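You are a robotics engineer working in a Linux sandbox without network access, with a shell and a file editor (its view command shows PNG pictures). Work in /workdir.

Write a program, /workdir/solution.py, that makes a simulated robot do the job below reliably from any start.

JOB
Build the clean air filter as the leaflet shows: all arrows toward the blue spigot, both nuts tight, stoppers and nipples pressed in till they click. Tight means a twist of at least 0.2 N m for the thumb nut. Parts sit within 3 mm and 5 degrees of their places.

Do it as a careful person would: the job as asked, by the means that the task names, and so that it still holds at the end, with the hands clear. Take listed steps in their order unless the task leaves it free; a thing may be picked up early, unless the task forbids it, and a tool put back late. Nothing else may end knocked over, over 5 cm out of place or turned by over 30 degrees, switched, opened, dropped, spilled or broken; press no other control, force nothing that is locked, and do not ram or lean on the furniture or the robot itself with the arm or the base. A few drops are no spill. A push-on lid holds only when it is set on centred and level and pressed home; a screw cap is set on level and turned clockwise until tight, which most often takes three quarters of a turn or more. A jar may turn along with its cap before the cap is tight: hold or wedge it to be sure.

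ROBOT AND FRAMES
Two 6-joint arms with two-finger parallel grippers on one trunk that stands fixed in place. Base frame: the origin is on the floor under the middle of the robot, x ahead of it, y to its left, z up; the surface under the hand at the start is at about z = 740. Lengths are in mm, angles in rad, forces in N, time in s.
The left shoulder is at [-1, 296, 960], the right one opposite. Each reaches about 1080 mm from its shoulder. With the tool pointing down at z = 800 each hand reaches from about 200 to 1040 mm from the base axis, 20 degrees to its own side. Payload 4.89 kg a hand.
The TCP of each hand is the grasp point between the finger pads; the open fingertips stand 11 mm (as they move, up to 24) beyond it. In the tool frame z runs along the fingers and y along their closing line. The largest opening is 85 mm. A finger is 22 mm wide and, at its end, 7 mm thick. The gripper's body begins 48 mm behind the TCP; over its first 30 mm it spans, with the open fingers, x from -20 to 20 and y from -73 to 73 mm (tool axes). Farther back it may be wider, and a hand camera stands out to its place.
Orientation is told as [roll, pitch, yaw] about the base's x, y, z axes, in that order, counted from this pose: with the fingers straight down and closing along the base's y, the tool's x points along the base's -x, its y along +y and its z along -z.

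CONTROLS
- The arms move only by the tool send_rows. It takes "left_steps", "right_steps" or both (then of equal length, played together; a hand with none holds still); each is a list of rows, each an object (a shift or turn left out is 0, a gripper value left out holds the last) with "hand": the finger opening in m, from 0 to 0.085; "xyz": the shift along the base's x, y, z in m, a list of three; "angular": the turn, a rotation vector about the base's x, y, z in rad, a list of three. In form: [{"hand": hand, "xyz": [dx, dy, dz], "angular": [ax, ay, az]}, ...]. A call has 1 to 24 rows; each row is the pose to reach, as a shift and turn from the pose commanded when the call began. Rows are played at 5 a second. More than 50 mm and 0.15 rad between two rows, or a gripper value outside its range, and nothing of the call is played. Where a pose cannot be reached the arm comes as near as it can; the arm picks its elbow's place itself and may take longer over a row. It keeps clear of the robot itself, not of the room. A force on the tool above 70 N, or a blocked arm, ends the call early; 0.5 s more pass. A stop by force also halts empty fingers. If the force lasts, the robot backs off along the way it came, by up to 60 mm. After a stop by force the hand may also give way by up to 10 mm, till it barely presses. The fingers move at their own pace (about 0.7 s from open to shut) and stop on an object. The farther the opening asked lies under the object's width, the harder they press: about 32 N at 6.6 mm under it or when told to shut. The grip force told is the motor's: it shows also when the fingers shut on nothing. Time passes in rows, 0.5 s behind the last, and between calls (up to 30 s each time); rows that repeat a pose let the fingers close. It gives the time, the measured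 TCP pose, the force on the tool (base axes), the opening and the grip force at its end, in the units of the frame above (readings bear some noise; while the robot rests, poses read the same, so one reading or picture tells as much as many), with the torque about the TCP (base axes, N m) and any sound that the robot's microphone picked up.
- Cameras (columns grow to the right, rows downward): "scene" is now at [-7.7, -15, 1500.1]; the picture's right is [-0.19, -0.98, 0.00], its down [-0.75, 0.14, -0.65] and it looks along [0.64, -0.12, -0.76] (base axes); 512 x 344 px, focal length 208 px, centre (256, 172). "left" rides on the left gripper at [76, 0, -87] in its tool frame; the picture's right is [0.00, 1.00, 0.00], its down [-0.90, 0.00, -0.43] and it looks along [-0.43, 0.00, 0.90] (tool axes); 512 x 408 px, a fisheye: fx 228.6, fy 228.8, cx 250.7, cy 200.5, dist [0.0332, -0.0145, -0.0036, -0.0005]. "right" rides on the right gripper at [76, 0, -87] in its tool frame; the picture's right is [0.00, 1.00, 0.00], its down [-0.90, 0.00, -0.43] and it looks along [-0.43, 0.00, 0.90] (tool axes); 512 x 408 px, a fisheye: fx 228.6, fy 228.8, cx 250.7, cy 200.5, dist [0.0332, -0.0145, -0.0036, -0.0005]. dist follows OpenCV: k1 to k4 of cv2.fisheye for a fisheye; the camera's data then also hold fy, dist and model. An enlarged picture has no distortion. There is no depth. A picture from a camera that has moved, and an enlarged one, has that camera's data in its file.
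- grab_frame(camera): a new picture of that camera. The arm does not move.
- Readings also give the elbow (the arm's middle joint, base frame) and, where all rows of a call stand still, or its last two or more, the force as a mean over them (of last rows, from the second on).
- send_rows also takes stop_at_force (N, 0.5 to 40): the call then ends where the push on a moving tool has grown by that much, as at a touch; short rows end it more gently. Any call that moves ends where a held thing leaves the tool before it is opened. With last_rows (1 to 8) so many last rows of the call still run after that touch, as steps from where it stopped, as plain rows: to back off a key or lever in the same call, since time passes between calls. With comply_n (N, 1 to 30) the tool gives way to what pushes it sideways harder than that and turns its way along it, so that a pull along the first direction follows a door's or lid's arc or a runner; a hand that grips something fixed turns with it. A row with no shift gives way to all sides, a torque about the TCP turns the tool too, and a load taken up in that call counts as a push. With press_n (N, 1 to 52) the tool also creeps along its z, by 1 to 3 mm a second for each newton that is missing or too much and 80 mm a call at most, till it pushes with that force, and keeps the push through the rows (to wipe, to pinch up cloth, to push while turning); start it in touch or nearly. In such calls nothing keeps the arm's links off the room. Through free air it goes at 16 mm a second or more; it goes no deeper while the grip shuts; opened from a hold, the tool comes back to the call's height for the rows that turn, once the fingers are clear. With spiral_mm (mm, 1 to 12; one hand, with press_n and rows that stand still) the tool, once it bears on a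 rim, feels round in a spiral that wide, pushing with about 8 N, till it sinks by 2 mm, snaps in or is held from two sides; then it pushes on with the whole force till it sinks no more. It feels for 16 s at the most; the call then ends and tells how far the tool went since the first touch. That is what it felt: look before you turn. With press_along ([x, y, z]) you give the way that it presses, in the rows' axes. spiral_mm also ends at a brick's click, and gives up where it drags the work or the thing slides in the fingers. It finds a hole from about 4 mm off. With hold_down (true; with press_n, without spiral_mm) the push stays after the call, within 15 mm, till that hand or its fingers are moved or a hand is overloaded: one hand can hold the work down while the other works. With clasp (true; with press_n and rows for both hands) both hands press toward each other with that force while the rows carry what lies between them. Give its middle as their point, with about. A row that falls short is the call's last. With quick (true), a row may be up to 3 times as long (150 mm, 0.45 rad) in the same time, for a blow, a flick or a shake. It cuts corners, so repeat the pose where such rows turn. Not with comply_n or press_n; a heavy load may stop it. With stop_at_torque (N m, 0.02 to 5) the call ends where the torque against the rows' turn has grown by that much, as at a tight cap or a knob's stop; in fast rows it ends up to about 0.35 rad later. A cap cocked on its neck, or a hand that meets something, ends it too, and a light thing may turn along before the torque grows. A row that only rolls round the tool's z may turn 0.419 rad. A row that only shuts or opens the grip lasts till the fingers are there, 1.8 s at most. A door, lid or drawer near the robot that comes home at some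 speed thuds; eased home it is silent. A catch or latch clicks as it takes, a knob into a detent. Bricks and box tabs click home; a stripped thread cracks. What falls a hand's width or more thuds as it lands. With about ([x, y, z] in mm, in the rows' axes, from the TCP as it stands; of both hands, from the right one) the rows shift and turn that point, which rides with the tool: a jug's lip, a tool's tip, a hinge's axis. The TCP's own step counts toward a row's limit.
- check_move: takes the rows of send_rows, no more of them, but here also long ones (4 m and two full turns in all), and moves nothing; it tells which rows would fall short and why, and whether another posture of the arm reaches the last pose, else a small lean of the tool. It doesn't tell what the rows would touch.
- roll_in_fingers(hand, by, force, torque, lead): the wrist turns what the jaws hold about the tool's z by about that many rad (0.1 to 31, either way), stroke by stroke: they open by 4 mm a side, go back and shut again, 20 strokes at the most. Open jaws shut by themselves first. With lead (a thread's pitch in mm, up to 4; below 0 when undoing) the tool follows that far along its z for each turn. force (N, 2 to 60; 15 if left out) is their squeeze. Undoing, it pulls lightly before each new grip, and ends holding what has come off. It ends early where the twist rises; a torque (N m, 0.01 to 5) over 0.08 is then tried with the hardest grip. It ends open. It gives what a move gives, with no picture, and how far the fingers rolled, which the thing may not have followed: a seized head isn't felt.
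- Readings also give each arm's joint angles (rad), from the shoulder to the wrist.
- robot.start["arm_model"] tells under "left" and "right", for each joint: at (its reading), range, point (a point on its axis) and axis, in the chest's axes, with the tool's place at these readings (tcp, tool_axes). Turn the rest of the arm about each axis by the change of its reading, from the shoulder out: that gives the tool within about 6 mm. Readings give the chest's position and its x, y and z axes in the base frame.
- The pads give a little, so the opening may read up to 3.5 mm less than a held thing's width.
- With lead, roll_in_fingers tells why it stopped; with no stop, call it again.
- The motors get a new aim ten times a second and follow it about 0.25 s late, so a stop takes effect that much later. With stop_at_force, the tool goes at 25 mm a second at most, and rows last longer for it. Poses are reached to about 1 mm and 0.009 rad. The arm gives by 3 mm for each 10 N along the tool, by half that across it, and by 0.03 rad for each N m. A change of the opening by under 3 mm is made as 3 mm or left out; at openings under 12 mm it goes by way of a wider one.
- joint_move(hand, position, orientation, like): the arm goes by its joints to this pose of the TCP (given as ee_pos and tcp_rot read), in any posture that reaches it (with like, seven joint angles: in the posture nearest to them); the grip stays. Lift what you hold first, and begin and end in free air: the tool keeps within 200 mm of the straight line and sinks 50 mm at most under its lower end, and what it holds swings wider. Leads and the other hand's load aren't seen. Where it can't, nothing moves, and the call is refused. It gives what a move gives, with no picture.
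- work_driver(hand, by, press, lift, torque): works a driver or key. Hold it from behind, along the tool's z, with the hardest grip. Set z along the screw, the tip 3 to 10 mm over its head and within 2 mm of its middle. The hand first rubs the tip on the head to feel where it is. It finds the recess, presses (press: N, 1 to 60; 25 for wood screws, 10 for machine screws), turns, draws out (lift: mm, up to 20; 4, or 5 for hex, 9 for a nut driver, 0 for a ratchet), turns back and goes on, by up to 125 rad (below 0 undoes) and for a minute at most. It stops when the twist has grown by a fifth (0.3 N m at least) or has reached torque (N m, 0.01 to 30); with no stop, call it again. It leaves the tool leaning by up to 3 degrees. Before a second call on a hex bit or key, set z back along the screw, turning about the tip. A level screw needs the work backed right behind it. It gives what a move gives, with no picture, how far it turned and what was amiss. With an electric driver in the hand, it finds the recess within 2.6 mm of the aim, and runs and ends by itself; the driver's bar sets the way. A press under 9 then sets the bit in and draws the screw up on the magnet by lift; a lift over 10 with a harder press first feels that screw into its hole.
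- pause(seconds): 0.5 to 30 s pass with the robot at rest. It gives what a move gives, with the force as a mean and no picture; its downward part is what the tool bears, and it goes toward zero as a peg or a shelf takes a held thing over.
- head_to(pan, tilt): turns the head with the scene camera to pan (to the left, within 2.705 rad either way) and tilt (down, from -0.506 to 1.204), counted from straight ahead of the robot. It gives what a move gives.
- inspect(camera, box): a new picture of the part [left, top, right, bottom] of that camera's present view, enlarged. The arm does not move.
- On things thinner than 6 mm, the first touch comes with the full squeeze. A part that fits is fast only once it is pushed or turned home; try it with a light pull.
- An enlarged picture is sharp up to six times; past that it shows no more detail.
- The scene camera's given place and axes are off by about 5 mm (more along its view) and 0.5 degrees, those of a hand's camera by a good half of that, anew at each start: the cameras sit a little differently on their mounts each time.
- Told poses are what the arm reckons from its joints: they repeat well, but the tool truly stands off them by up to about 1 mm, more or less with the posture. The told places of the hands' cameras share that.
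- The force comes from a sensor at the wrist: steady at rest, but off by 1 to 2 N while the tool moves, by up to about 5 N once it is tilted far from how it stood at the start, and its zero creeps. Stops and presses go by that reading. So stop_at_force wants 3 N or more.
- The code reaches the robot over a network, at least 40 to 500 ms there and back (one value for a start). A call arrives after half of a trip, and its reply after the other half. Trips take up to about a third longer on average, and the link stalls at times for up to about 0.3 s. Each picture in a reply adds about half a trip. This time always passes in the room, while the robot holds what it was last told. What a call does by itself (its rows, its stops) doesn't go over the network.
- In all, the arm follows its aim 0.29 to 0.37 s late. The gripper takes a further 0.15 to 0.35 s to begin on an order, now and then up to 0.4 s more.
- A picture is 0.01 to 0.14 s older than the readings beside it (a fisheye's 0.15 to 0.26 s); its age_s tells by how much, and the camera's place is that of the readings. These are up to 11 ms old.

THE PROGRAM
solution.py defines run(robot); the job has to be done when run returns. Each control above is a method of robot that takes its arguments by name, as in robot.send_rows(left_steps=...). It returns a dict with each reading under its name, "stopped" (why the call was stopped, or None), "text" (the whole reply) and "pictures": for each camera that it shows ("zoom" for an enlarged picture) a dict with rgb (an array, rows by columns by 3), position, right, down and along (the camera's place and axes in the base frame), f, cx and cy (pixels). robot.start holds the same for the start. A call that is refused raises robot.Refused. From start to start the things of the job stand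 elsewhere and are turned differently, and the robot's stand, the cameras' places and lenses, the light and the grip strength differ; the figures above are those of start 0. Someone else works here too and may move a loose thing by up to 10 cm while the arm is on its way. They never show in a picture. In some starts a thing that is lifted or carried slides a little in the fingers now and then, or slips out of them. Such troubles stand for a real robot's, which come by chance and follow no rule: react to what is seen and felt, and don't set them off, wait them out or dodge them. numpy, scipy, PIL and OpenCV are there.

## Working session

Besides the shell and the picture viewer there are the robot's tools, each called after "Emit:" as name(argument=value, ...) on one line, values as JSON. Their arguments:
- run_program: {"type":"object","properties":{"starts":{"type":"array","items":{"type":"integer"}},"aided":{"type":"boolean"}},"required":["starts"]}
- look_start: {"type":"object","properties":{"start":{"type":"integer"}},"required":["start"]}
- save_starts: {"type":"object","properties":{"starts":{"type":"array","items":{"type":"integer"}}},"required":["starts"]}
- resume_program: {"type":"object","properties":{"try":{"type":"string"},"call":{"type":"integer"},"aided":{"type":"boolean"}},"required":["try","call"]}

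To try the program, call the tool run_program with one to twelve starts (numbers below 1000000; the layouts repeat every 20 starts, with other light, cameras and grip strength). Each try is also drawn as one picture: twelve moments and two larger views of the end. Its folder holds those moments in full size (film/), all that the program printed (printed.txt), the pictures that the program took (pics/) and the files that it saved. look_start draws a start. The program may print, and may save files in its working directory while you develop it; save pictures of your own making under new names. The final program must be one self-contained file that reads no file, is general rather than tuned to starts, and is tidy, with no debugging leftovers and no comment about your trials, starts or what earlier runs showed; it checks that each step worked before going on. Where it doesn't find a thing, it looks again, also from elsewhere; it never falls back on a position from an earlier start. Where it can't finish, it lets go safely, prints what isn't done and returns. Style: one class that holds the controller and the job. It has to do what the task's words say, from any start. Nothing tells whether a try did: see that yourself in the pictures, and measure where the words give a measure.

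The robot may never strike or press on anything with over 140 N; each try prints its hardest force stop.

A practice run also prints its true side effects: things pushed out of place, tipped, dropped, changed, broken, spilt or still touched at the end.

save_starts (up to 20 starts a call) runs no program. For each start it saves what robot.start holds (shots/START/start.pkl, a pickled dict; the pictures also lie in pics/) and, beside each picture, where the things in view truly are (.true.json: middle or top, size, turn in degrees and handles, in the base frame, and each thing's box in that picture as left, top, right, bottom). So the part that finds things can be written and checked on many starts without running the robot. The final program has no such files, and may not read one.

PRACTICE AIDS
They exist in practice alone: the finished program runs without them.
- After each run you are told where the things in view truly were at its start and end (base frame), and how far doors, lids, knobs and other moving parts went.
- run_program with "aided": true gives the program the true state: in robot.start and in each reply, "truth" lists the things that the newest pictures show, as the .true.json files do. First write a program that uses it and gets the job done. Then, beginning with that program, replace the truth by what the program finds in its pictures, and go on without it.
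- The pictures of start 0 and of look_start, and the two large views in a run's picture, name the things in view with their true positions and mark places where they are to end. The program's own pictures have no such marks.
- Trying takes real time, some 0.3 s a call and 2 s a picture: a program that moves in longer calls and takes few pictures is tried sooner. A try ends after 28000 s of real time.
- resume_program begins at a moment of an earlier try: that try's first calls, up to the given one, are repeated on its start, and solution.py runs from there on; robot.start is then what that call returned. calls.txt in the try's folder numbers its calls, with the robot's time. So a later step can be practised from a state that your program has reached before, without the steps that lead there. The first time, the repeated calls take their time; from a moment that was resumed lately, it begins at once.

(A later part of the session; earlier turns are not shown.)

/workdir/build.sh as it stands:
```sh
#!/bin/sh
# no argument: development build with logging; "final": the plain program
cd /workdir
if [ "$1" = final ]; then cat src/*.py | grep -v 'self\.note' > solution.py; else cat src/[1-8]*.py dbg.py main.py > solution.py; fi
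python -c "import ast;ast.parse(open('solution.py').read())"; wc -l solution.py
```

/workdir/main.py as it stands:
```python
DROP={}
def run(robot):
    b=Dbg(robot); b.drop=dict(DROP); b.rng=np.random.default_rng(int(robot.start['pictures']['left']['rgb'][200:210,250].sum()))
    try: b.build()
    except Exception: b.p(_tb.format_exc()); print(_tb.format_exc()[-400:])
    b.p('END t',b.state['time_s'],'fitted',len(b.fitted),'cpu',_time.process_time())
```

View /workdir/v/a.png

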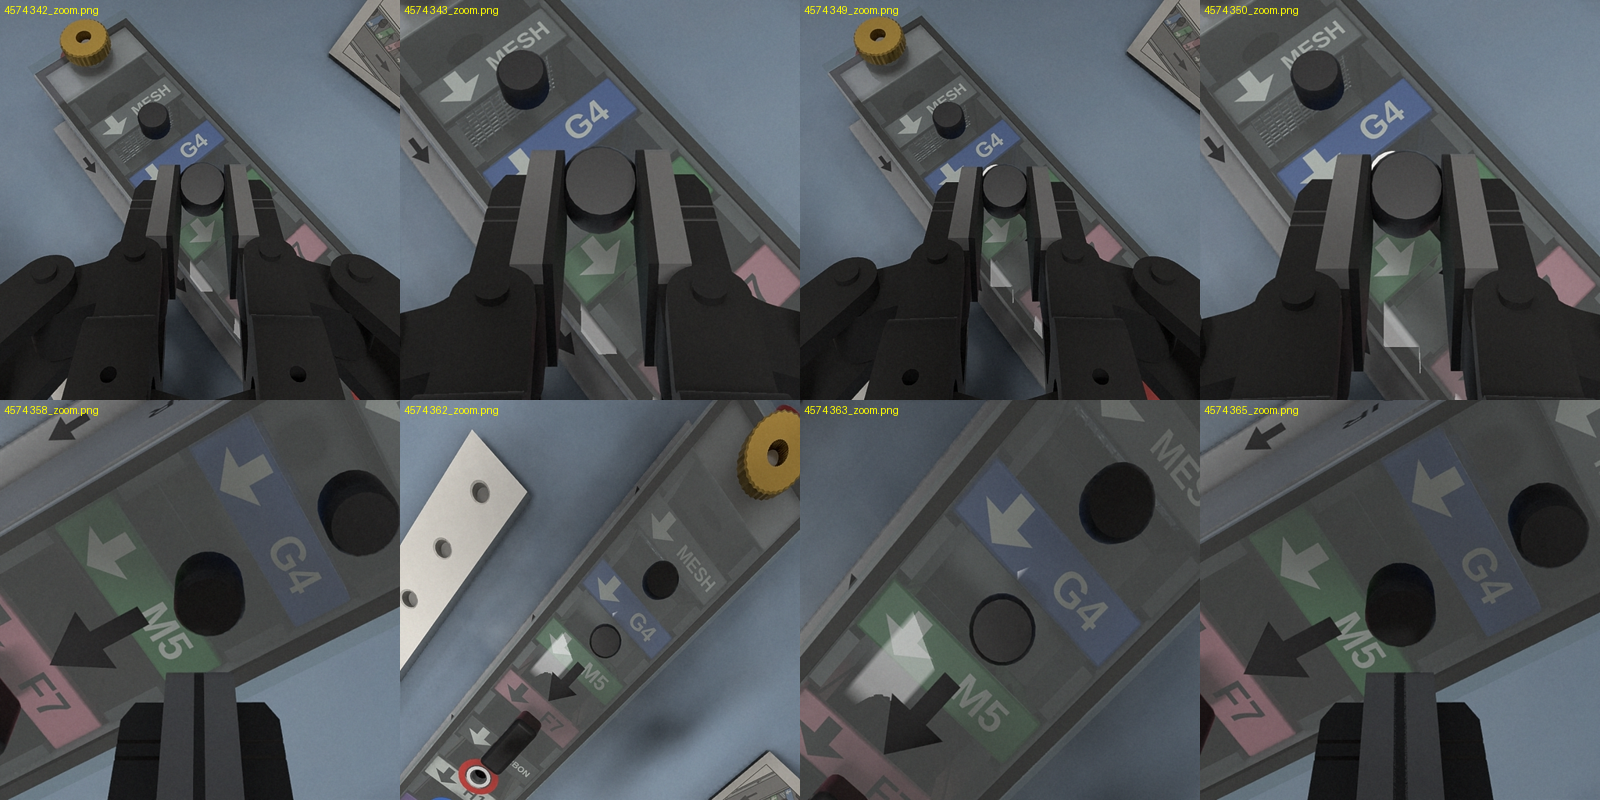

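```bash
cd /workdir && cmp solution.py final_021.py && head -3 main_drop.py; head -1 runs/020_start902/solution.py; grep -n '^DROP' runs/020_start902/solution.py; sed -i '1s/.*/'"$(grep '^DROP' runs/020_start902/solution.py)"'/' main.py; cat main.py; ./build.sh
```

```text
LEAFLET=False
def run(robot):
    b=Dbg(robot); rng=np.random.default_rng(int(abs(robot.start['left_ee_pos'][0]*10+robot.start['pictures']['left']['rgb'][200,250].sum())))
"""Builds the clean air filter: eight cartridges, the cover, two nuts, three stoppers and two nipples.
1918:DROP={'stopper':(0.2,1),'nipple':(0.3,1),'nut':(0.4,1),'cartridge':(0.25,2)}
DROP={'stopper':(0.2,1),'nipple':(0.3,1),'nut':(0.4,1),'cartridge':(0.25,2)}
def run(robot):
    b=Dbg(robot); b.drop=dict(DROP); b.rng=np.random.default_rng(int(robot.start['pictures']['left']['rgb'][200:210,250].sum()))
    try: b.build()
    except Exception: b.p(_tb.format_exc()); print(_tb.format_exc()[-400:])
    b.p('END t',b.state['time_s'],'fitted',len(b.fitted),'cpu',_time.process_time())
1976 solution.py
```

Emit:
run_program(starts=[2000,2001,2004,2006,2008,2009,2011,2012,2015,2016,2017,2018], aided=true)

```text
start 2000: the program ran to its end; ended at 1743 s after 545 calls; force stops 0; side effects: none; picture: runs/024_start2000/film.png
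truly, at the start (base frame, mm): filter housing middle [715.0, -126.0, 783.0], turned -90.0 degrees; mesh guard middle [809.0, -261.0, 770.0], turned -28.0 degrees; coarse cartridge middle [790.0, 159.0, 770.0], turned 138.0 degrees; medium cartridge middle [588.0, -523.0, 770.0], turned 95.0 degrees; fine cartridge middle [784.0, 252.0, 770.0], turned -85.0 degrees; carbon cartridge middle [615.0, -404.0, 770.0], turned -173.0 degrees; absolute cartridge middle [513.0, 101.0, 770.0], turned -88.0 degrees; safety cartridge middle [674.0, -450.0, 770.0], turned 40.0 degrees; flow straightener middle [629.0, 106.0, 770.0], turned -12.0 degrees; housing cover middle [514.0, -121.0, 755.0], turned -92.0 degrees; blanking stopper middle [487.0, -370.0, 748.0], turned -51.0 degrees; blanking stopper middle [874.0, -410.0, 748.0], turned -24.0 degrees; pressure nipple middle [547.0, -402.0, 748.0], turned 82.0 degrees; pressure nipple middle [610.0, 245.0, 748.0], turned 55.0 degrees; blanking stopper middle [504.0, -434.0, 748.0], turned -75.0 degrees; thumb nut middle [434.0, -132.0, 747.0], turned -75.0 degrees
truly, at the end (base frame, mm): filter housing middle [714.0, -125.0, 783.0], turned -90.0 degrees; mesh guard middle [714.0, 8.0, 778.0], turned -90.0 degrees; coarse cartridge middle [714.0, -31.0, 778.0], turned -90.0 degrees; medium cartridge middle [714.0, -68.0, 778.0], turned -90.0 degrees; fine cartridge middle [714.0, -106.0, 778.0], turned -90.0 degrees; carbon cartridge middle [714.0, -144.0, 778.0], turned -90.0 degrees; absolute cartridge middle [714.0, -182.0, 778.0], turned -90.0 degrees; safety cartridge middle [714.0, -220.0, 778.0], turned -90.0 degrees; flow straightener middle [714.0, -258.0, 778.0], turned -90.0 degrees; housing cover middle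 [714.0, -124.0, 824.0], turned -90.0 degrees; blanking stopper middle [714.0, -10.0, 820.0], turned 129.0 degrees; blanking stopper middle [714.0, -48.0, 820.0], turned -171.0 degrees; pressure nipple middle [714.0, -162.0, 828.0], turned 11.0 degrees; pressure nipple middle [714.0, -200.0, 828.0], turned -59.0 degrees; blanking stopper middle [714.0, -238.0, 820.0], turned 111.0 degrees; thumb nut middle [714.0, 52.0, 824.0], turned -51.0 degrees
medium cartridge: the held thing left the tool (injected)
absolute cartridge: the held thing left the tool (injected)
thumb nut: stopped in row 7 (right hand): the held thing left the tool; the commanded pose is now the measured one
red nipple: the held thing left the tool (injected)
The filter is built.

start 2001: the program ran to its end; ended at 1810 s after 603 calls; force stops 0; side effects: none; picture: runs/024_start2001/film.png
truly, at the start (base frame, mm): filter housing middle [700.0, -80.0, 783.0], turned -90.0 degrees; mesh guard middle [631.0, -330.0, 770.0], turned -114.0 degrees; coarse cartridge middle [461.0, 252.0, 770.0], turned -173.0 degrees; medium cartridge middle [716.0, -344.0, 770.0], turned -152.0 degrees; fine cartridge middle [784.0, 69.0, 770.0], turned 25.0 degrees; carbon cartridge middle [747.0, -445.0, 770.0], turned -143.0 degrees; absolute cartridge middle [597.0, 153.0, 770.0], turned -119.0 degrees; safety cartridge middle [573.0, -517.0, 770.0], turned 85.0 degrees; flow straightener middle [805.0, 224.0, 770.0], turned 66.0 degrees; housing cover middle [505.0, -96.0, 755.0], turned -91.0 degrees; blanking stopper middle [583.0, -404.0, 748.0], turned 154.0 degrees; blanking stopper middle [632.0, 51.0, 748.0], turned 20.0 degrees; pressure nipple middle [741.0, 199.0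, 748.0], turned -123.0 degrees; pressure nipple middle [790.0, -57.0, 748.0], turned 77.0 degrees; blanking stopper middle [429.0, -137.0, 748.0], turned -85.0 degrees; thumb nut middle [878.0, 183.0, 747.0], turned -68.0 degrees
truly, at the end (base frame, mm): filter housing middle [700.0, -80.0, 783.0], turned -90.0 degrees; mesh guard middle [700.0, 52.0, 778.0], turned -90.0 degrees; coarse cartridge middle [700.0, 14.0, 778.0], turned -90.0 degrees; medium cartridge middle [700.0, -24.0, 778.0], turned -90.0 degrees; fine cartridge middle [699.0, -62.0, 778.0], turned -90.0 degrees; carbon cartridge middle [699.0, -99.0, 778.0], turned -90.0 degrees; absolute cartridge middle [699.0, -137.0, 778.0], turned -90.0 degrees; safety cartridge middle [699.0, -175.0, 778.0], turned -91.0 degrees; flow straightener middle [699.0, -214.0, 778.0], turned -90.0 degrees; housing cover middle [699.0, -81.0, 824.0], turned -90.0 degrees; blanking stopper middle [699.0, -195.0, 820.0], turned -169.0 degrees; blanking stopper middle [700.0, 33.0, 820.0], turned 130.0 degrees; pressure nipple middle [699.0, -119.0, 828.0], turned -53.0 degrees; pressure nipple middle [699.0, -157.0, 828.0], turned -77.0 degrees; blanking stopper middle [700.0, -5.0, 820.0], turned -70.0 degrees; thumb nut middle [700.0, 97.0, 824.0], turned 3.0 degrees
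mesh guard: the held thing left the tool (injected)
mesh guard: the held thing left the tool (injected)
medium cartridge: stopped in row 12 (right hand): the held thing left the tool; the commanded pose is now the measured one
red nipple: the held thing left the tool (injected)
The filter is built.

start 2004: the program ran to its end; ended at 1624 s after 596 calls; force stops 0; side effects: none; picture: runs/024_start2004/film.png
truly, at the start (base frame, mm): filter housing middle [750.0, -80.0, 783.0], turned -90.0 degrees; mesh guard middle [626.0, -470.0, 770.0], turned 101.0 degrees; coarse cartridge middle [559.0, 196.0, 770.0], turned 53.0 degrees; medium cartridge middle [700.0, -407.0, 770.0], turned -28.0 degrees; fine cartridge middle [481.0, 72.0, 770.0], turned 118.0 degrees; carbon cartridge middle [692.0, -483.0, 770.0], turned -35.0 degrees; absolute cartridge middle [943.0, 332.0, 770.0], turned 58.0 degrees; safety cartridge middle [856.0, -341.0, 770.0], turned -162.0 degrees; flow straightener middle [839.0, -179.0, 770.0], turned 25.0 degrees; housing cover middle [535.0, -160.0, 755.0], turned 80.0 degrees; blanking stopper middle [693.0, -337.0, 748.0], turned 139.0 degrees; blanking stopper middle [618.0, 181.0, 748.0], turned 125.0 degrees; pressure nipple middle [642.0, -262.0, 748.0], turned 101.0 degrees; pressure nipple middle [731.0, 194.0, 748.0], turned 179.0 degrees; blanking stopper middle [855.0, -233.0, 748.0], turned 18.0 degrees; thumb nut middle [587.0, 318.0, 747.0], turned 57.0 degrees
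truly, at the end (base frame, mm): filter housing middle [750.0, -80.0, 783.0], turned -90.0 degrees; mesh guard middle [750.0, 53.0, 778.0], turned -90.0 degrees; coarse cartridge middle [750.0, 15.0, 778.0], turned -89.0 degrees; medium cartridge middle [750.0, -23.0, 778.0], turned -90.0 degrees; fine cartridge middle [750.0, -61.0, 778.0], turned -90.0 degrees; carbon cartridge middle [749.0, -99.0, 778.0], turned -90.0 degrees; absolute cartridge middle [749.0, -137.0, 778.0], turned -90.0 degrees; safety cartridge middle [749.0, -175.0, 778.0], turned -90.0 degrees; flow straightener middle [750.0, -213.0, 778.0], turned -90.0 degrees; housing cover middle [750.0, -80.0, 824.0], turned -90.0 degrees; blanking stopper middle [750.0, -194.0, 820.0], turned 155.0 degrees; blanking stopper middle [750.0, 34.0, 820.0], turned -146.0 degrees; pressure nipple middle [750.0, -118.0, 828.0], turned -92.0 degrees; pressure nipple middle [750.0, -156.0, 828.0], turned -90.0 degrees; blanking stopper middle [750.0, -4.0, 820.0], turned -87.0 degrees; thumb nut middle [750.0, -257.0, 824.0], turned 165.0 degrees
mesh guard: the held thing left the tool (injected)
mesh guard: the held thing left the tool (injected)
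The filter is built.

start 2006: the program ran to its end; ended at 1724 s after 570 calls; force stops 0; side effects: none; picture: runs/024_start2006/film.png
truly, at the start (base frame, mm): filter housing middle [700.0, -80.0, 783.0], turned -90.0 degrees; mesh guard middle [617.0, -493.0, 770.0], turned 108.0 degrees; coarse cartridge middle [605.0, 251.0, 770.0], turned 36.0 degrees; medium cartridge middle [814.0, -370.0, 770.0], turned 99.0 degrees; fine cartridge middle [761.0, 239.0, 770.0], turned -26.0 degrees; carbon cartridge middle [500.0, -394.0, 770.0], turned 134.0 degrees; absolute cartridge middle [448.0, 108.0, 770.0], turned -172.0 degrees; safety cartridge middle [779.0, -151.0, 770.0], turned 11.0 degrees; flow straightener middle [786.0, -27.0, 770.0], turned 178.0 degrees; housing cover middle [513.0, -92.0, 755.0], turned -90.0 degrees; blanking stopper middle [517.0, -328.0, 748.0], turned -157.0 degrees; blanking stopper middle [566.0, -422.0, 748.0], turned -50.0 degrees; pressure nipple middle [695.0, 193.0, 748.0], turned -170.0 degrees; pressure nipple middle [799.0, 80.0, 748.0], turned 62.0 degrees; blanking stopper middle [604.0, -343.0, 748.0], turned -179.0 degrees; thumb nut middle [615.0, 152.0, 747.0], turned 72.0 degrees
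truly, at the end (base frame, mm): filter housing middle [700.0, -80.0, 783.0], turned -90.0 degrees; mesh guard middle [700.0, 53.0, 778.0], turned -90.0 degrees; coarse cartridge middle [700.0, 15.0, 778.0], turned -90.0 degrees; medium cartridge middle [700.0, -23.0, 778.0], turned -90.0 degrees; fine cartridge middle [700.0, -61.0, 778.0], turned -90.0 degrees; carbon cartridge middle [700.0, -99.0, 778.0], turned -90.0 degrees; absolute cartridge middle [700.0, -137.0, 778.0], turned -90.0 degrees; safety cartridge middle [699.0, -175.0, 778.0], turned -90.0 degrees; flow straightener middle [700.0, -213.0, 778.0], turned -90.0 degrees; housing cover middle [700.0, -80.0, 824.0], turned -90.0 degrees; blanking stopper middle [701.0, -4.0, 820.0], turned -149.0 degrees; blanking stopper middle [700.0, -194.0, 820.0], turned 109.0 degrees; pressure nipple middle [700.0, -118.0, 828.0], turned -91.0 degrees; pressure nipple middle [700.0, -156.0, 828.0], turned -112.0 degrees; blanking stopper middle [701.0, 34.0, 820.0], turned 44.0 degrees; thumb nut middle [700.0, 97.0, 824.0], turned -45.0 degrees
mesh guard: the held thing left the tool (injected)
mesh guard: the held thing left the tool (injected)
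absolute cartridge: stopped in row 9 (right hand): the held thing left the tool; the commanded pose is now the measured one
blue nipple: the held thing left the tool (injected)
The filter is built.

start 2008: the program ran to its end; ended at 2033 s after 685 calls; force stops 0; side effects: none; picture: runs/024_start2008/film.png
truly, at the start (base frame, mm): filter housing middle [738.0, -147.0, 783.0], turned -89.0 degrees; mesh guard middle [483.0, -224.0, 770.0], turned 158.0 degrees; coarse cartridge middle [516.0, 181.0, 770.0], turned -41.0 degrees; medium cartridge middle [639.0, -528.0, 770.0], turned 67.0 degrees; fine cartridge middle [796.0, 116.0, 770.0], turned -139.0 degrees; carbon cartridge middle [862.0, -464.0, 770.0], turned 57.0 degrees; absolute cartridge middle [589.0, 187.0, 770.0], turned -106.0 degrees; safety cartridge middle [737.0, -555.0, 770.0], turned 119.0 degrees; flow straightener middle [684.0, 154.0, 770.0], turned -78.0 degrees; housing cover middle [550.0, -130.0, 755.0], turned -90.0 degrees; blanking stopper middle [809.0, -396.0, 748.0], turned 50.0 degrees; blanking stopper middle [733.0, 112.0, 748.0], turned -68.0 degrees; pressure nipple middle [477.0, -88.0, 748.0], turned 133.0 degrees; pressure nipple middle [829.0, -33.0, 748.0], turned 92.0 degrees; blanking stopper middle [568.0, -357.0, 748.0], turned -33.0 degrees; thumb nut middle [707.0, 253.0, 747.0], turned -177.0 degrees
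truly, at the end (base frame, mm): filter housing middle [738.0, -147.0, 783.0], turned -89.0 degrees; mesh guard middle [736.0, -15.0, 778.0], turned -89.0 degrees; coarse cartridge middle [737.0, -53.0, 778.0], turned -89.0 degrees; medium cartridge middle [737.0, -90.0, 778.0], turned -89.0 degrees; fine cartridge middle [735.0, 6.0, 825.0], turned -89.0 degrees; carbon cartridge middle [862.0, -464.0, 770.0], turned 57.0 degrees; absolute cartridge middle [589.0, 187.0, 770.0], turned -106.0 degrees; safety cartridge middle [737.0, -555.0, 770.0], turned 119.0 degrees; flow straightener middle [684.0, 154.0, 770.0], turned -78.0 degrees; housing cover middle [550.0, -130.0, 755.0], turned -90.0 degrees; blanking stopper middle [809.0, -396.0, 748.0], turned 50.0 degrees; pressure nipple middle [477.0, -88.0, 748.0], turned 133.0 degrees; pressure nipple middle [829.0, -33.0, 748.0], turned 92.0 degrees; thumb nut middle [707.0, 253.0, 747.0], turned -177.0 degrees; thumb nut middle [824.0, -98.0, 747.0], turned 177.0 degrees
fine cartridge: the held thing left the tool (injected)
fine cartridge: the held thing left the tool (injected)
fine cartridge: it does not lie still
fine cartridge: it does not lie still
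fine cartridge: it does not lie still
fine cartridge: it does not lie still
fine cartridge: it does not lie still
fine cartridge: it does not lie still
fine cartridge: it does not lie still
fine cartridge: it does not lie still
fine cartridge: it does not lie still
fine cartridge: it does not lie still
fine cartridge: it does not lie still
fine cartridge: it does not lie still
gave up on the fine cartridge
Not done: fine cartridge, carbon cartridge, absolute cartridge, safety cartridge, flow straightener, cover, thumb nut, thumb nut, stopper, stopper, stopper, red nipple, blue nipple.

start 2009: the program ran to its end; ended at 2189 s after 694 calls; force stops 0; side effects: none; picture: runs/024_start2009/film.png
truly, at the start (base frame, mm): filter housing middle [696.0, -196.0, 783.0], turned -84.0 degrees; mesh guard middle [735.0, -456.0, 770.0], turned 2.0 degrees; coarse cartridge middle [794.0, -34.0, 770.0], turned -179.0 degrees; medium cartridge middle [592.0, -620.0, 770.0], turned 77.0 degrees; fine cartridge middle [587.0, 56.0, 770.0], turned -47.0 degrees; carbon cartridge middle [662.0, -460.0, 770.0], turned 35.0 degrees; absolute cartridge middle [647.0, 71.0, 770.0], turned 174.0 degrees; safety cartridge middle [573.0, -495.0, 770.0], turned 103.0 degrees; flow straightener middle [620.0, 189.0, 770.0], turned 108.0 degrees; housing cover middle [500.0, -180.0, 755.0], turned -90.0 degrees; blanking stopper middle [435.0, -184.0, 748.0], turned 146.0 degrees; blanking stopper middle [534.0, -448.0, 748.0], turned -21.0 degrees; pressure nipple middle [591.0, -418.0, 748.0], turned 56.0 degrees; pressure nipple middle [573.0, -22.0, 748.0], turned 159.0 degrees; thumb nut middle [724.0, 79.0, 747.0], turned 131.0 degrees; thumb nut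 middle [732.0, -516.0, 747.0], turned 94.0 degrees
truly, at the end (base frame, mm): filter housing middle [696.0, -196.0, 783.0], turned -84.0 degrees; mesh guard middle [683.0, -64.0, 778.0], turned -84.0 degrees; coarse cartridge middle [687.0, -102.0, 778.0], turned -84.0 degrees; medium cartridge middle [690.0, -139.0, 778.0], turned -85.0 degrees; fine cartridge middle [694.0, -177.0, 778.0], turned -84.0 degrees; carbon cartridge middle [698.0, -215.0, 778.0], turned -85.0 degrees; absolute cartridge middle [702.0, -253.0, 778.0], turned -85.0 degrees; safety cartridge middle [705.0, -291.0, 778.0], turned -85.0 degrees; flow straightener middle [710.0, -329.0, 778.0], turned -84.0 degrees; housing cover middle [696.0, -196.0, 824.0], turned -84.0 degrees; blanking stopper middle [685.0, -83.0, 820.0], turned -85.0 degrees; blanking stopper middle [689.0, -121.0, 820.0], turned 116.0 degrees; pressure nipple middle [700.0, -234.0, 828.0], turned -130.0 degrees; pressure nipple middle [704.0, -272.0, 828.0], turned -105.0 degrees; blanking stopper middle [707.0, -310.0, 820.0], turned -116.0 degrees; thumb nut middle [679.0, -20.0, 824.0], turned -162.0 degrees
medium cartridge: the held thing left the tool (injected)
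medium cartridge: the held thing left the tool (injected)
stopper: the held thing left the tool (injected)
stopper: it is no longer where it was
stopper: it is not seen between the fingers
The filter is built.

start 2011: the program ran to its end; ended at 2719 s after 981 calls; force stops 0; side effects: none; picture: runs/024_start2011/film.png
truly, at the start (base frame, mm): filter housing middle [600.0, -180.0, 783.0], turned -90.0 degrees; mesh guard middle [695.0, -474.0, 770.0], turned -143.0 degrees; coarse cartridge middle [591.0, 84.0, 770.0], turned -88.0 degrees; medium cartridge middle [472.0, -472.0, 770.0], turned -178.0 degrees; fine cartridge middle [468.0, 234.0, 770.0], turned -9.0 degrees; carbon cartridge middle [767.0, -616.0, 770.0], turned 136.0 degrees; absolute cartridge middle [783.0, 151.0, 770.0], turned 123.0 degrees; safety cartridge middle [490.0, -394.0, 770.0], turned -126.0 degrees; flow straightener middle [416.0, 146.0, 770.0], turned -139.0 degrees; housing cover middle [392.0, -186.0, 755.0], turned -91.0 degrees; blanking stopper middle [684.0, -225.0, 748.0], turned 132.0 degrees; blanking stopper middle [325.0, -53.0, 748.0], turned 33.0 degrees; pressure nipple middle [684.0, -140.0, 748.0], turned -88.0 degrees; pressure nipple middle [581.0, 165.0, 748.0], turned 157.0 degrees; blanking stopper middle [616.0, -503.0, 748.0], turned -156.0 degrees; thumb nut middle [450.0, 70.0, 747.0], turned 18.0 degrees
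truly, at the end (base frame, mm): filter housing middle [599.0, -180.0, 783.0], turned -90.0 degrees; mesh guard middle [599.0, -47.0, 778.0], turned -90.0 degrees; coarse cartridge middle [599.0, -85.0, 778.0], turned -90.0 degrees; medium cartridge middle [599.0, -123.0, 778.0], turned -90.0 degrees; fine cartridge middle [599.0, -162.0, 778.0], turned -90.0 degrees; carbon cartridge middle [599.0, -199.0, 778.0], turned -89.0 degrees; absolute cartridge middle [599.0, -237.0, 778.0], turned -90.0 degrees; safety cartridge middle [600.0, -275.0, 778.0], turned -90.0 degrees; flow straightener middle [599.0, -313.0, 778.0], turned -90.0 degrees; housing cover middle [599.0, -180.0, 824.0], turned -90.0 degrees; blanking stopper middle [599.0, -66.0, 820.0], turned 42.0 degrees; blanking stopper middle [364.0, -448.0, 748.0], turned -96.0 degrees; pressure nipple middle [581.0, 165.0, 748.0], turned 157.0 degrees; blanking stopper middle [599.0, -104.0, 820.0], turned -89.0 degrees; thumb nut middle [599.0, -3.0, 824.0], turned 20.0 degrees; thumb nut middle [599.0, -357.0, 824.0], turned -65.0 degrees
mesh guard: the held thing left the tool (injected)
mesh guard: the held thing left the tool (injected)
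thumb nut: the held thing left the tool (injected)
thumb nut: stopped in row 8 (right hand): the held thing left the tool; the commanded pose is now the measured one
stopper: the held thing left the tool (injected)
stopper: the left arm does not get there
stopper: the left arm does not get there
stopper: the left arm does not get there
stopper: the left arm does not get there
stopper: the left arm does not get there
stopper: the left arm does not get there
stopper: the left arm does not get there
stopper: the left arm does not get there
stopper: the left arm does not get there
stopper: the left arm does not get there
stopper: the left arm does not get there
stopper: the left arm does not get there
stopper: the left arm does not get there
stopper: the left arm does not get there
gave up on the stopper
Not done: stopper, red nipple, blue nipple.

start 2012: the program ran to its end; ended at 1554 s after 571 calls; force stops 0; side effects: none; picture: runs/024_start2012/film.png
truly, at the start (base frame, mm): filter housing middle [600.0, -180.0, 783.0], turned -90.0 degrees; mesh guard middle [618.0, -610.0, 770.0], turned -156.0 degrees; coarse cartridge middle [576.0, 249.0, 770.0], turned 3.0 degrees; medium cartridge middle [662.0, -513.0, 770.0], turned -170.0 degrees; fine cartridge middle [710.0, 37.0, 770.0], turned 65.0 degrees; carbon cartridge middle [549.0, -474.0, 770.0], turned -125.0 degrees; absolute cartridge middle [734.0, 104.0, 770.0], turned -14.0 degrees; safety cartridge middle [420.0, -531.0, 770.0], turned -64.0 degrees; flow straightener middle [446.0, 7.0, 770.0], turned -90.0 degrees; housing cover middle [402.0, -262.0, 755.0], turned 88.0 degrees; blanking stopper middle [331.0, -219.0, 748.0], turned -164.0 degrees; blanking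 stopper middle [530.0, -360.0, 748.0], turned -70.0 degrees; pressure nipple middle [726.0, -452.0, 748.0], turned 66.0 degrees; pressure nipple middle [532.0, -135.0, 748.0], turned 48.0 degrees; blanking stopper middle [471.0, -459.0, 748.0], turned -64.0 degrees; thumb nut middle [707.0, -138.0, 747.0], turned 175.0 degrees
truly, at the end (base frame, mm): filter housing middle [601.0, -180.0, 783.0], turned -90.0 degrees; mesh guard middle [600.0, -47.0, 778.0], turned -90.0 degrees; coarse cartridge middle [600.0, -85.0, 778.0], turned -90.0 degrees; medium cartridge middle [601.0, -123.0, 778.0], turned -90.0 degrees; fine cartridge middle [601.0, -161.0, 778.0], turned -90.0 degrees; carbon cartridge middle [600.0, -199.0, 778.0], turned -90.0 degrees; absolute cartridge middle [600.0, -237.0, 778.0], turned -90.0 degrees; safety cartridge middle [600.0, -275.0, 778.0], turned -90.0 degrees; flow straightener middle [601.0, -313.0, 778.0], turned -90.0 degrees; housing cover middle [600.0, -180.0, 824.0], turned -90.0 degrees; blanking stopper middle [601.0, -104.0, 820.0], turned -169.0 degrees; blanking stopper middle [601.0, -66.0, 820.0], turned 141.0 degrees; pressure nipple middle [600.0, -218.0, 828.0], turned -93.0 degrees; pressure nipple middle [600.0, -256.0, 828.0], turned -99.0 degrees; blanking stopper middle [600.0, -294.0, 820.0], turned 111.0 degrees; thumb nut middle [601.0, -357.0, 824.0], turned 23.0 degrees
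mesh guard: it is not seen in its place
coarse cartridge: the held thing left the tool (injected)
safety cartridge: stopped in row 11 (right hand): the held thing left the tool; the commanded pose is now the measured one
safety cartridge: the held thing left the tool (injected)
thumb nut: the held thing left the tool (injected)
thumb nut: the fingers did not close on it
stopper: the held thing left the tool (injected)
The filter is built.

start 2015: the program ran to its end; ended at 5200 s after 1491 calls; force stops 0; side effects: fb plug0 on the floor; picture: runs/024_start2015/film.png
truly, at the start (base frame, mm): filter housing middle [750.0, -80.0, 783.0], turned -90.0 degrees; mesh guard middle [858.0, -232.0, 770.0], turned 177.0 degrees; coarse cartridge middle [752.0, 386.0, 770.0], turned 62.0 degrees; medium cartridge middle [608.0, -306.0, 770.0], turned -68.0 degrees; fine cartridge middle [788.0, 280.0, 770.0], turned -3.0 degrees; carbon cartridge middle [850.0, -138.0, 770.0], turned 66.0 degrees; absolute cartridge middle [629.0, 64.0, 770.0], turned -71.0 degrees; safety cartridge middle [843.0, -391.0, 770.0], turned -106.0 degrees; flow straightener middle [662.0, 184.0, 770.0], turned 0.0 degrees; housing cover middle [540.0, -62.0, 755.0], turned -90.0 degrees; blanking stopper middle [629.0, -254.0, 748.0], turned 103.0 degrees; blanking stopper middle [677.0, -221.0, 748.0], turned -105.0 degrees; pressure nipple middle [521.0, 187.0, 748.0], turned 161.0 degrees; blanking stopper middle [853.0, 22.0, 748.0], turned -159.0 degrees; thumb nut middle [563.0, 266.0, 747.0], turned -43.0 degrees; thumb nut middle [526.0, -344.0, 747.0], turned 99.0 degrees
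truly, at the end (base frame, mm): filter housing middle [749.0, -80.0, 783.0], turned -90.0 degrees; mesh guard middle [749.0, 53.0, 778.0], turned -90.0 degrees; coarse cartridge middle [749.0, 15.0, 778.0], turned -90.0 degrees; medium cartridge middle [749.0, -23.0, 778.0], turned -90.0 degrees; fine cartridge middle [749.0, -60.0, 778.0], turned -90.0 degrees; carbon cartridge middle [749.0, -99.0, 778.0], turned -90.0 degrees; absolute cartridge middle [750.0, -137.0, 778.0], turned -90.0 degrees; safety cartridge middle [749.0, -175.0, 778.0], turned -90.0 degrees; flow straightener middle [749.0, -212.0, 778.0], turned -90.0 degrees; housing cover middle [750.0, -79.0, 824.0], turned -90.0 degrees; blanking stopper middle [750.0, 35.0, 820.0], turned 131.0 degrees; pressure nipple middle [521.0, 187.0, 748.0], turned 161.0 degrees; blanking stopper middle [750.0, -3.0, 820.0], turned -165.0 degrees; thumb nut middle [750.0, -257.0, 824.0], turned -97.0 degrees; thumb nut middle [749.0, 97.0, 824.0], turned 67.0 degrees
truly, parts that move: manometer switch turns from -12 (shut) to 12 (open) degrees: -12 at the start, -12 to -12 on the way, -12 at the end
coarse cartridge: the held thing left the tool (injected)
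coarse cartridge: stopped in row 9 (right hand): the held thing left the tool; the commanded pose is now the measured one
carbon cartridge: the held thing left the tool (injected)
carbon cartridge: it is no longer where it was
thumb nut: the held thing left the tool (injected)
thumb nut: stopped in row 13 (left hand): the held thing left the tool; the commanded pose is now the measured one
thumb nut: stopped in row 10 (right hand): the held thing left the tool; the commanded pose is now the measured one
stopper: the held thing left the tool (injected)
stopper: stopped in row 17 (right hand): the held thing left the tool; the commanded pose is now the measured one
stopper: the fingers met something on their way down
stopper: stopped in row 17 (left hand): the held thing left the tool; the commanded pose is now the measured one
the stopper was not found
Not done: stopper, red nipple, blue nipple.

start 2016: the program ran to its end; ended at 1661 s after 616 calls; force stops 0; side effects: none; picture: runs/024_start2016/film.png
truly, at the start (base frame, mm): filter housing middle [700.0, -80.0, 783.0], turned -90.0 degrees; mesh guard middle [709.0, -452.0, 770.0], turned -17.0 degrees; coarse cartridge middle [592.0, 128.0, 770.0], turned 157.0 degrees; medium cartridge middle [781.0, -105.0, 770.0], turned -176.0 degrees; fine cartridge middle [452.0, 261.0, 770.0], turned -28.0 degrees; carbon cartridge middle [592.0, -445.0, 770.0], turned -154.0 degrees; absolute cartridge middle [529.0, 203.0, 770.0], turned -47.0 degrees; safety cartridge middle [772.0, -382.0, 770.0], turned 164.0 degrees; flow straightener middle [745.0, 208.0, 770.0], turned -171.0 degrees; housing cover middle [482.0, -97.0, 755.0], turned -95.0 degrees; blanking stopper middle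 [696.0, 182.0, 748.0], turned -115.0 degrees; blanking stopper middle [787.0, 35.0, 748.0], turned -40.0 degrees; pressure nipple middle [556.0, -107.0, 748.0], turned 111.0 degrees; pressure nipple middle [627.0, 5.0, 748.0], turned -123.0 degrees; blanking stopper middle [659.0, -422.0, 748.0], turned -20.0 degrees; thumb nut middle [697.0, 374.0, 747.0], turned -146.0 degrees
truly, at the end (base frame, mm): filter housing middle [700.0, -80.0, 783.0], turned -90.0 degrees; mesh guard middle [700.0, 53.0, 778.0], turned -90.0 degrees; coarse cartridge middle [700.0, 15.0, 778.0], turned -90.0 degrees; medium cartridge middle [700.0, -23.0, 778.0], turned -90.0 degrees; fine cartridge middle [700.0, -61.0, 778.0], turned -91.0 degrees; carbon cartridge middle [700.0, -99.0, 778.0], turned -91.0 degrees; absolute cartridge middle [699.0, -137.0, 778.0], turned -90.0 degrees; safety cartridge middle [699.0, -175.0, 778.0], turned -90.0 degrees; flow straightener middle [699.0, -213.0, 778.0], turned -90.0 degrees; housing cover middle [700.0, -80.0, 824.0], turned -90.0 degrees; blanking stopper middle [701.0, 34.0, 820.0], turned 31.0 degrees; blanking stopper middle [700.0, -4.0, 820.0], turned -29.0 degrees; pressure nipple middle [699.0, -118.0, 828.0], turned -76.0 degrees; pressure nipple middle [699.0, -156.0, 828.0], turned -147.0 degrees; blanking stopper middle [699.0, -194.0, 820.0], turned 49.0 degrees; thumb nut middle [701.0, 97.0, 824.0], turned -59.0 degrees
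carbon cartridge: the held thing left the tool (injected)
flow straightener: the held thing left the tool (injected)
stopper: the fingers did not close on it
The filter is built.

start 2017: the program ran to its end; ended at 2231 s after 668 calls; force stops 0; side effects: none; picture: runs/024_start2017/film.png
truly, at the start (base frame, mm): filter housing middle [737.0, -102.0, 783.0], turned -78.0 degrees; mesh guard middle [596.0, -370.0, 770.0], turned -171.0 degrees; coarse cartridge middle [821.0, 241.0, 770.0], turned -52.0 degrees; medium cartridge middle [811.0, -504.0, 770.0], turned 2.0 degrees; fine cartridge middle [697.0, 158.0, 770.0], turned -98.0 degrees; carbon cartridge middle [489.0, -566.0, 770.0], turned -160.0 degrees; absolute cartridge middle [524.0, 259.0, 770.0], turned 132.0 degrees; safety cartridge middle [563.0, -479.0, 770.0], turned 88.0 degrees; flow straightener middle [649.0, 244.0, 770.0], turned -95.0 degrees; housing cover middle [486.0, -135.0, 755.0], turned -78.0 degrees; blanking stopper middle [476.0, 96.0, 748.0], turned -47.0 degrees; blanking stopper middle [587.0, 57.0, 748.0], turned 7.0 degrees; pressure nipple middle [534.0, -374.0, 748.0], turned -68.0 degrees; pressure nipple middle [531.0, 98.0, 748.0], turned 106.0 degrees; blanking stopper middle [677.0, -389.0, 748.0], turned -172.0 degrees; thumb nut middle [565.0, 175.0, 747.0], turned -125.0 degrees
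truly, at the end (base frame, mm): filter housing middle [737.0, -102.0, 783.0], turned -78.0 degrees; mesh guard middle [709.0, 28.0, 778.0], turned -78.0 degrees; coarse cartridge middle [717.0, -9.0, 778.0], turned -78.0 degrees; medium cartridge middle [725.0, -46.0, 778.0], turned -78.0 degrees; fine cartridge middle [733.0, -84.0, 778.0], turned -78.0 degrees; carbon cartridge middle [740.0, -121.0, 778.0], turned -78.0 degrees; absolute cartridge middle [749.0, -158.0, 778.0], turned -78.0 degrees; safety cartridge middle [757.0, -195.0, 778.0], turned -78.0 degrees; flow straightener middle [765.0, -232.0, 778.0], turned -78.0 degrees; housing cover middle [738.0, -102.0, 824.0], turned -78.0 degrees; blanking stopper middle [722.0, -28.0, 820.0], turned -53.0 degrees; blanking stopper middle [714.0, 10.0, 820.0], turned 123.0 degrees; pressure nipple middle [745.0, -139.0, 828.0], turned -38.0 degrees; pressure nipple middle [753.0, -176.0, 828.0], turned -110.0 degrees; blanking stopper middle [761.0, -213.0, 820.0], turned -177.0 degrees; thumb nut middle [700.0, 71.0, 824.0], turned 116.0 degrees
medium cartridge: the held thing left the tool (injected)
medium cartridge: stopped in row 4 (right hand): the held thing left the tool; the commanded pose is now the measured one
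medium cartridge: the held thing left the tool (injected)
thumb nut: the held thing left the tool (injected)
stopper: the held thing left the tool (injected)
red nipple: the held thing left the tool (injected)
The filter is built.

start 2018: the program ran to its end; ended at 1744 s after 627 calls; force stops 0; side effects: none; picture: runs/024_start2018/film.png
truly, at the start (base frame, mm): filter housing middle [750.0, -80.0, 783.0], turned -90.0 degrees; mesh guard middle [649.0, -249.0, 770.0], turned 58.0 degrees; coarse cartridge middle [708.0, 209.0, 770.0], turned -121.0 degrees; medium cartridge middle [666.0, -455.0, 770.0], turned 40.0 degrees; fine cartridge middle [621.0, 152.0, 770.0], turned -14.0 degrees; carbon cartridge middle [928.0, -365.0, 770.0], turned -94.0 degrees; absolute cartridge middle [857.0, 341.0, 770.0], turned 38.0 degrees; safety cartridge middle [905.0, -483.0, 770.0], turned 107.0 degrees; flow straightener middle [844.0, 114.0, 770.0], turned 40.0 degrees; housing cover middle [558.0, -111.0, 755.0], turned -90.0 degrees; blanking stopper middle [677.0, -132.0, 748.0], turned 1.0 degrees; blanking stopper middle [727.0, -365.0, 748.0], turned -7.0 degrees; pressure nipple middle [603.0, -440.0, 748.0], turned 73.0 degrees; pressure nipple middle [810.0, 216.0, 748.0], turned -57.0 degrees; blanking stopper middle [484.0, -82.0, 748.0], turned -39.0 degrees; thumb nut middle [488.0, 239.0, 747.0], turned -158.0 degrees
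truly, at the end (base frame, mm): filter housing middle [749.0, -80.0, 783.0], turned -90.0 degrees; mesh guard middle [749.0, 53.0, 778.0], turned -90.0 degrees; coarse cartridge middle [749.0, 15.0, 778.0], turned -90.0 degrees; medium cartridge middle [749.0, -23.0, 778.0], turned -90.0 degrees; fine cartridge middle [749.0, -61.0, 778.0], turned -90.0 degrees; carbon cartridge middle [749.0, -99.0, 778.0], turned -90.0 degrees; absolute cartridge middle [749.0, -137.0, 778.0], turned -90.0 degrees; safety cartridge middle [749.0, -175.0, 778.0], turned -90.0 degrees; flow straightener middle [749.0, -213.0, 778.0], turned -90.0 degrees; housing cover middle [749.0, -80.0, 824.0], turned -90.0 degrees; blanking stopper middle [748.0, 34.0, 820.0], turned 113.0 degrees; blanking stopper middle [749.0, -194.0, 820.0], turned 96.0 degrees; pressure nipple middle [749.0, -118.0, 828.0], turned -91.0 degrees; pressure nipple middle [749.0, -156.0, 828.0], turned -146.0 degrees; blanking stopper middle [748.0, -4.0, 820.0], turned -71.0 degrees; thumb nut middle [749.0, -257.0, 824.0], turned 59.0 degrees
safety cartridge: the held thing left the tool (injected)
thumb nut: the fingers did not close on it
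thumb nut: the held thing left the tool (injected)
stopper: the held thing left the tool (injected)
blue nipple: the held thing left the tool (injected)
blue nipple: stopped in row 11 (left hand): the held thing left the tool; the commanded pose is now the measured one
The filter is built.
```

```bash
cd /workdir && cp final_021.py solution.py && grep -n -v '^   #' runs/024_start2008/log.txt | sed -n '/INJECT/,$p' | cut -c1-230 | sed -n '1,60p'
```

```text
38:INJECT cartridge row 8/15 tool (738.0,-126.8,907.5) yaw -178.7 up [ 0.  0. -1.]
39:TROUBLE [39] #126 t271.5 fine cartridge: the held thing left the tool (injected); tool (738.0,-126.8,907.5) yaw -178.7 up [ 0.  0. -1.] w 0.0
40:  [40] #129 t277 seat housing 0.68 d [-1.38  0.42  0.  ] r [0.   0.   0.18] 
41:  [41] #130 t277 seated cartridge fill 1.00 unl 0.39 0.29 d [ 0.02 -1.89  0.12] r [ 0.    0.   -0.05] 
42:SURVEY BEGIN [41] lost_at [ 738.4 -126.7  937.3] ['fine cartridge']
43:LOOKFALLEN [43] [ 738.4 -126.7  740. ] ['fine cartridge']
44:  [46] #142 t307 fallen cartridge 0.85 d [735.3  -32.39 824.18] r [ 38.81 -36.81 -82.46] (735.3,-32.4,824.2) yaw -88.0 up [-0.75 -0.03  0.66]
45:  [50] #152 t363 examine cartridge 0.86 d [-0.05  0.   -0.39] r [ 0.4   0.   -0.19] (735.2,-32.4,823.8) yaw -88.2 up [-0.75 -0.03  0.66]
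46:  [50] #152 t363 fallen cartridge 0.62 d [ 743.47 -203.31  775.65] r [-121.17 -123.38   -8.73] (743.5,-203.3,775.7) yaw 91.0 up [-0.01  0.15 -0.99]
47:SURVEY t 363.4 [50] cover 551,-129 1.00; carbon  863,-463 0.80; flow st 684,156 0.80; safety  737,-555 0.78; absolut 589,189 0.68; stopper 812,-391 0.86; stopper 735,110 0.86; stopper 572,-356 0.82; red nip 486,-94 0.79; thumb 
48:  [54] #161 t389 examine cartridge 0.87 d [-0.05 -0.39 -0.49] r [ 0.15 -0.27  0.2 ] (735.2,-32.8,823.3) yaw -88.0 up [-0.75 -0.04  0.66]
49:PLAN fine cartridge at [735.19 -32.78 823.3 ] up [-0.75 -0.04  0.66] left w16.0 o30.0 tilt 15>34 cam high cost 3.7 relay [830.55 189.75 770.  ] 0.1s #161
50:  [55] #163 t401 confirm cartridge fill 1.00 [ 0.61  0.03 -0.25 -0.  ] 0.82 d [0.63 1.05 0.  ] r [-0.   -0.    0.11] 
51:  [55] #166 t406 grasp cartridge 16.00 d [-0.07 -0.4  -0.38] r [ 0.21 -0.29  0.24] 
52:INJECT cartridge row 5/24 tool (773.0,71.8,943.2) yaw -141.1 up [ 0.   -0.01 -1.  ]
53:TROUBLE [56] #170 t412.2 fine cartridge: the held thing left the tool (injected); tool (773.0,71.8,943.2) yaw -141.1 up [ 0.   -0.01 -1.  ] w 0.0
54:  [57] #173 t418 seat housing 0.68 d [0.26 0.02 0.  ] r [ 0.    0.   -0.01] 
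55:  [58] #174 t418 seated cartridge fill 1.00 unl 0.38 0.29 d [ 0.01 -2.04  0.12] r [ 0.    0.   -0.05] 
56:SURVEY BEGIN [58] lost_at [773.3  71.8 973.1] ['fine cartridge']
57:LOOKFALLEN [60] [773.3  71.8 740. ] ['fine cartridge']
58:  [63] #185 t445 fallen cartridge 0.83 d [735.22   6.86 824.82] r [ 42.61 -42.25 -81.22] (735.2,6.9,824.8) yaw -88.8 up [-0.81 -0.01  0.58]
59:  [67] #194 t494 examine cartridge 0.79 d [0.46 0.02 0.69] r [ 0.42 -0.26 -0.05] (735.7,6.9,825.5) yaw -88.8 up [-0.82 -0.02  0.58]
60:SURVEY t 494.2 [67] cover 551,-129 1.00; flow st 685,155 0.85; carbon  863,-463 0.80; safety  737,-555 0.78; absolut 589,189 0.68; stopper 812,-391 0.86; stopper 734,111 0.86; stopper 572,-356 0.82; red nip 486,-94 0.79; thumb 
61:  [71] #203 t521 examine cartridge 0.75 d [ 0.09 -0.02  0.32] r [ 0.03  0.25 -0.25] (735.8,6.9,825.8) yaw -89.1 up [-0.81 -0.01  0.58]
62:PLAN fine cartridge at [735.77   6.86 825.83] up [-0.81 -0.01  0.58] right w16.0 o30.0 tilt 15>40 cam high cost 4.4 relay [830.55 189.75 770.  ] 0.3s #203
63:  [72] #205 t534 confirm cartridge fill 1.00 [0.58 0.03  nan  nan] 0.76 d [-1.02 -0.17  0.  ] r [   3.06 -179.97   -0.22] 
64:PLAN fine cartridge at [734.76   6.7  825.83] up [ 0.81  0.02 -0.58] right w16.0 o30.0 tilt 0>35 cam low cost 2.1 relay [830.55 189.75 767.5 ] 0.3s #205
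65:  [73] #207 t537 confirm cartridge fill 1.00 [ 0.62  0.04 -0.25 -0.03] 0.68 d [1.49 0.03 0.  ] r [   3.62 -179.96   -0.22] 
66:PLAN fine cartridge at [736.25   6.72 825.83] up [-0.81 -0.02  0.58] right w16.0 o30.0 tilt 15>40 cam high cost 4.3 relay [830.55 189.75 770.  ] 0.2s #207
67:  [74] #209 t540 confirm cartridge fill 1.00 [0.6  0.06  nan  nan] 0.76 d [-1.58 -0.24  0.  ] r [ -3.66 179.96   0.22] 
68:PLAN fine cartridge at [734.67   6.48 825.83] up [ 0.81  0.02 -0.58] right w16.0 o30.0 tilt 0>35 cam low cost 2.1 relay [830.55 189.75 767.5 ] 0.3s #209
69:  [75] #211 t543 confirm cartridge fill 1.00 [ 0.61  0.06 -0.25 -0.02] 0.67 d [1.5  0.28 0.  ] r [   3.67 -179.96   -0.22] 
70:TROUBLE [76] #212 t542.8 fine cartridge: it does not lie still; tool (735.1,6.4,894.6) yaw -179.1 up [-0.  0. -1.] w 50.0
71:  [77] #215 t548 seat housing 0.71 d [ 1.46 -0.06  0.  ] r [ 0.    0.   -0.23] 
72:  [78] #216 t548 seated cartridge fill 1.00 unl 0.36 0.30 d [-0.28  1.14  0.08] r [ 0.    0.   -0.01] 
73:SURVEY BEGIN [78] lost_at [736.17   6.76 825.83] ['fine cartridge']
74:LOOKFALLEN [80] [736.17   6.76 740.  ] ['fine cartridge']
75:  [83] #228 t580 fallen cartridge 0.85 d [735.43   6.79 824.49] r [ 42.93 -41.92 -81.11] (735.4,6.8,824.5) yaw -88.5 up [-0.81 -0.02  0.58]
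76:  [87] #237 t630 examine cartridge 0.79 d [ 0.4  -0.11  1.15] r [ 0.16 -0.05 -0.46] (735.8,6.7,825.6) yaw -89.0 up [-0.81 -0.02  0.58]
77:SURVEY t 630.0 [87] cover 551,-129 1.00; flow st 684,155 0.87; carbon  863,-463 0.80; safety  737,-555 0.78; absolut 589,189 0.68; stopper 812,-391 0.86; stopper 734,111 0.86; stopper 572,-356 0.82; red nip 486,-94 0.79; thumb 
78:  [91] #246 t658 examine cartridge 0.75 d [-0.32  0.27  0.4 ] r [ 0.45 -0.01 -0.33] (735.5,7.0,826.0) yaw -89.3 up [-0.82 -0.02  0.58]
79:PLAN fine cartridge at [735.51   6.96 826.04] up [-0.82 -0.02  0.58] right w16.0 o30.0 tilt 15>40 cam high cost 4.4 relay [830.55 189.75 770.  ] 0.3s #246
80:  [92] #248 t670 confirm cartridge fill 1.00 [0.6  0.04  nan  nan] 0.72 d [-0.67 -0.15  0.  ] r [   2.94 -179.96   -1.65] 
81:PLAN fine cartridge at [734.84   6.81 826.04] up [ 0.82  0.02 -0.58] right w16.0 o30.0 tilt 1>35 cam low cost 2.1 relay [830.55 189.75 767.5 ] 0.3s #248
82:  [93] #250 t673 confirm cartridge fill 1.00 [ 0.62  0.04 -0.25 -0.01] 0.64 d [ 1.14 -0.03  0.  ] r [   3.9  -179.95   -1.65] 
83:PLAN fine cartridge at [735.98   6.77 826.04] up [-0.82 -0.02  0.58] right w16.0 o30.0 tilt 15>40 cam high cost 4.4 relay [830.55 189.75 770.  ] 0.3s #250
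84:  [94] #252 t676 confirm cartridge fill 1.00 [0.61 0.07  nan  nan] 0.68 d [-1.85 -0.11  0.  ] r [ -3.75 179.95   1.65] 
85:PLAN fine cartridge at [734.12   6.67 826.04] up [ 0.82  0.02 -0.58] right w16.0 o30.0 tilt 1>35 cam low cost 2.1 relay [830.55 189.75 767.5 ] 0.3s #252
86:  [95] #254 t679 confirm cartridge fill 1.00 [ 0.62  0.02 -0.25 -0.02] 0.64 d [2.18 0.3  0.  ] r [   3.75 -179.95   -1.65] 
87:TROUBLE [96] #255 t679.4 fine cartridge: it does not lie still; tool (734.5,6.4,894.3) yaw -179.0 up [ 0.    0.01 -1.  ] w 50.0
88:  [97] #258 t685 seat housing 0.68 d [-0.14 -0.02  0.  ] r [0.   0.   0.04] 
89:  [98] #259 t685 seated cartridge fill 1.00 unl 0.34 0.33 d [-0.29  1.05  0.06] r [ 0.    0.   -0.01] 
90:SURVEY BEGIN [98] lost_at [736.31   6.97 826.04] ['fine cartridge']
91:LOOKFALLEN [100] [736.31   6.97 740.  ] ['fine cartridge']
92:  [103] #271 t717 fallen cartridge 0.84 d [735.36   6.81 824.65] r [ 42.87 -41.93 -81.15] (735.4,6.8,824.6) yaw -88.5 up [-0.81 -0.02  0.58]
93:  [107] #280 t767 examine cartridge 0.77 d [0.42 0.04 1.  ] r [ 0.14  0.03 -0.32] (735.8,6.9,825.7) yaw -88.9 up [-0.81 -0.02  0.58]
94:SURVEY t 766.6 [107] cover 551,-129 1.00; flow st 685,154 0.89; carbon  863,-463 0.80; safety  737,-555 0.78; absolut 589,189 0.68; stopper 812,-391 0.86; stopper 734,111 0.86; stopper 572,-356 0.82; red nip 486,-94 0.79; thumb
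95:  [111] #289 t792 examine cartridge 0.77 d [-0.06 -0.19  0.08] r [-0.06 -0.05 -0.05] (735.7,6.7,825.7) yaw -88.9 up [-0.81 -0.01  0.58]
96:PLAN fine cartridge at [735.72   6.67 825.73] up [-0.81 -0.02  0.58] right w16.0 o30.0 tilt 15>40 cam high cost 4.3 relay [830.55 189.75 770.  ] 0.3s #289
97:  [112] #291 t805 confirm cartridge fill 1.00 [0.58 0.04  nan  nan] 0.81 d [-0.88 -0.1   0.  ] r [   3.34 -179.97    0.07] 
```

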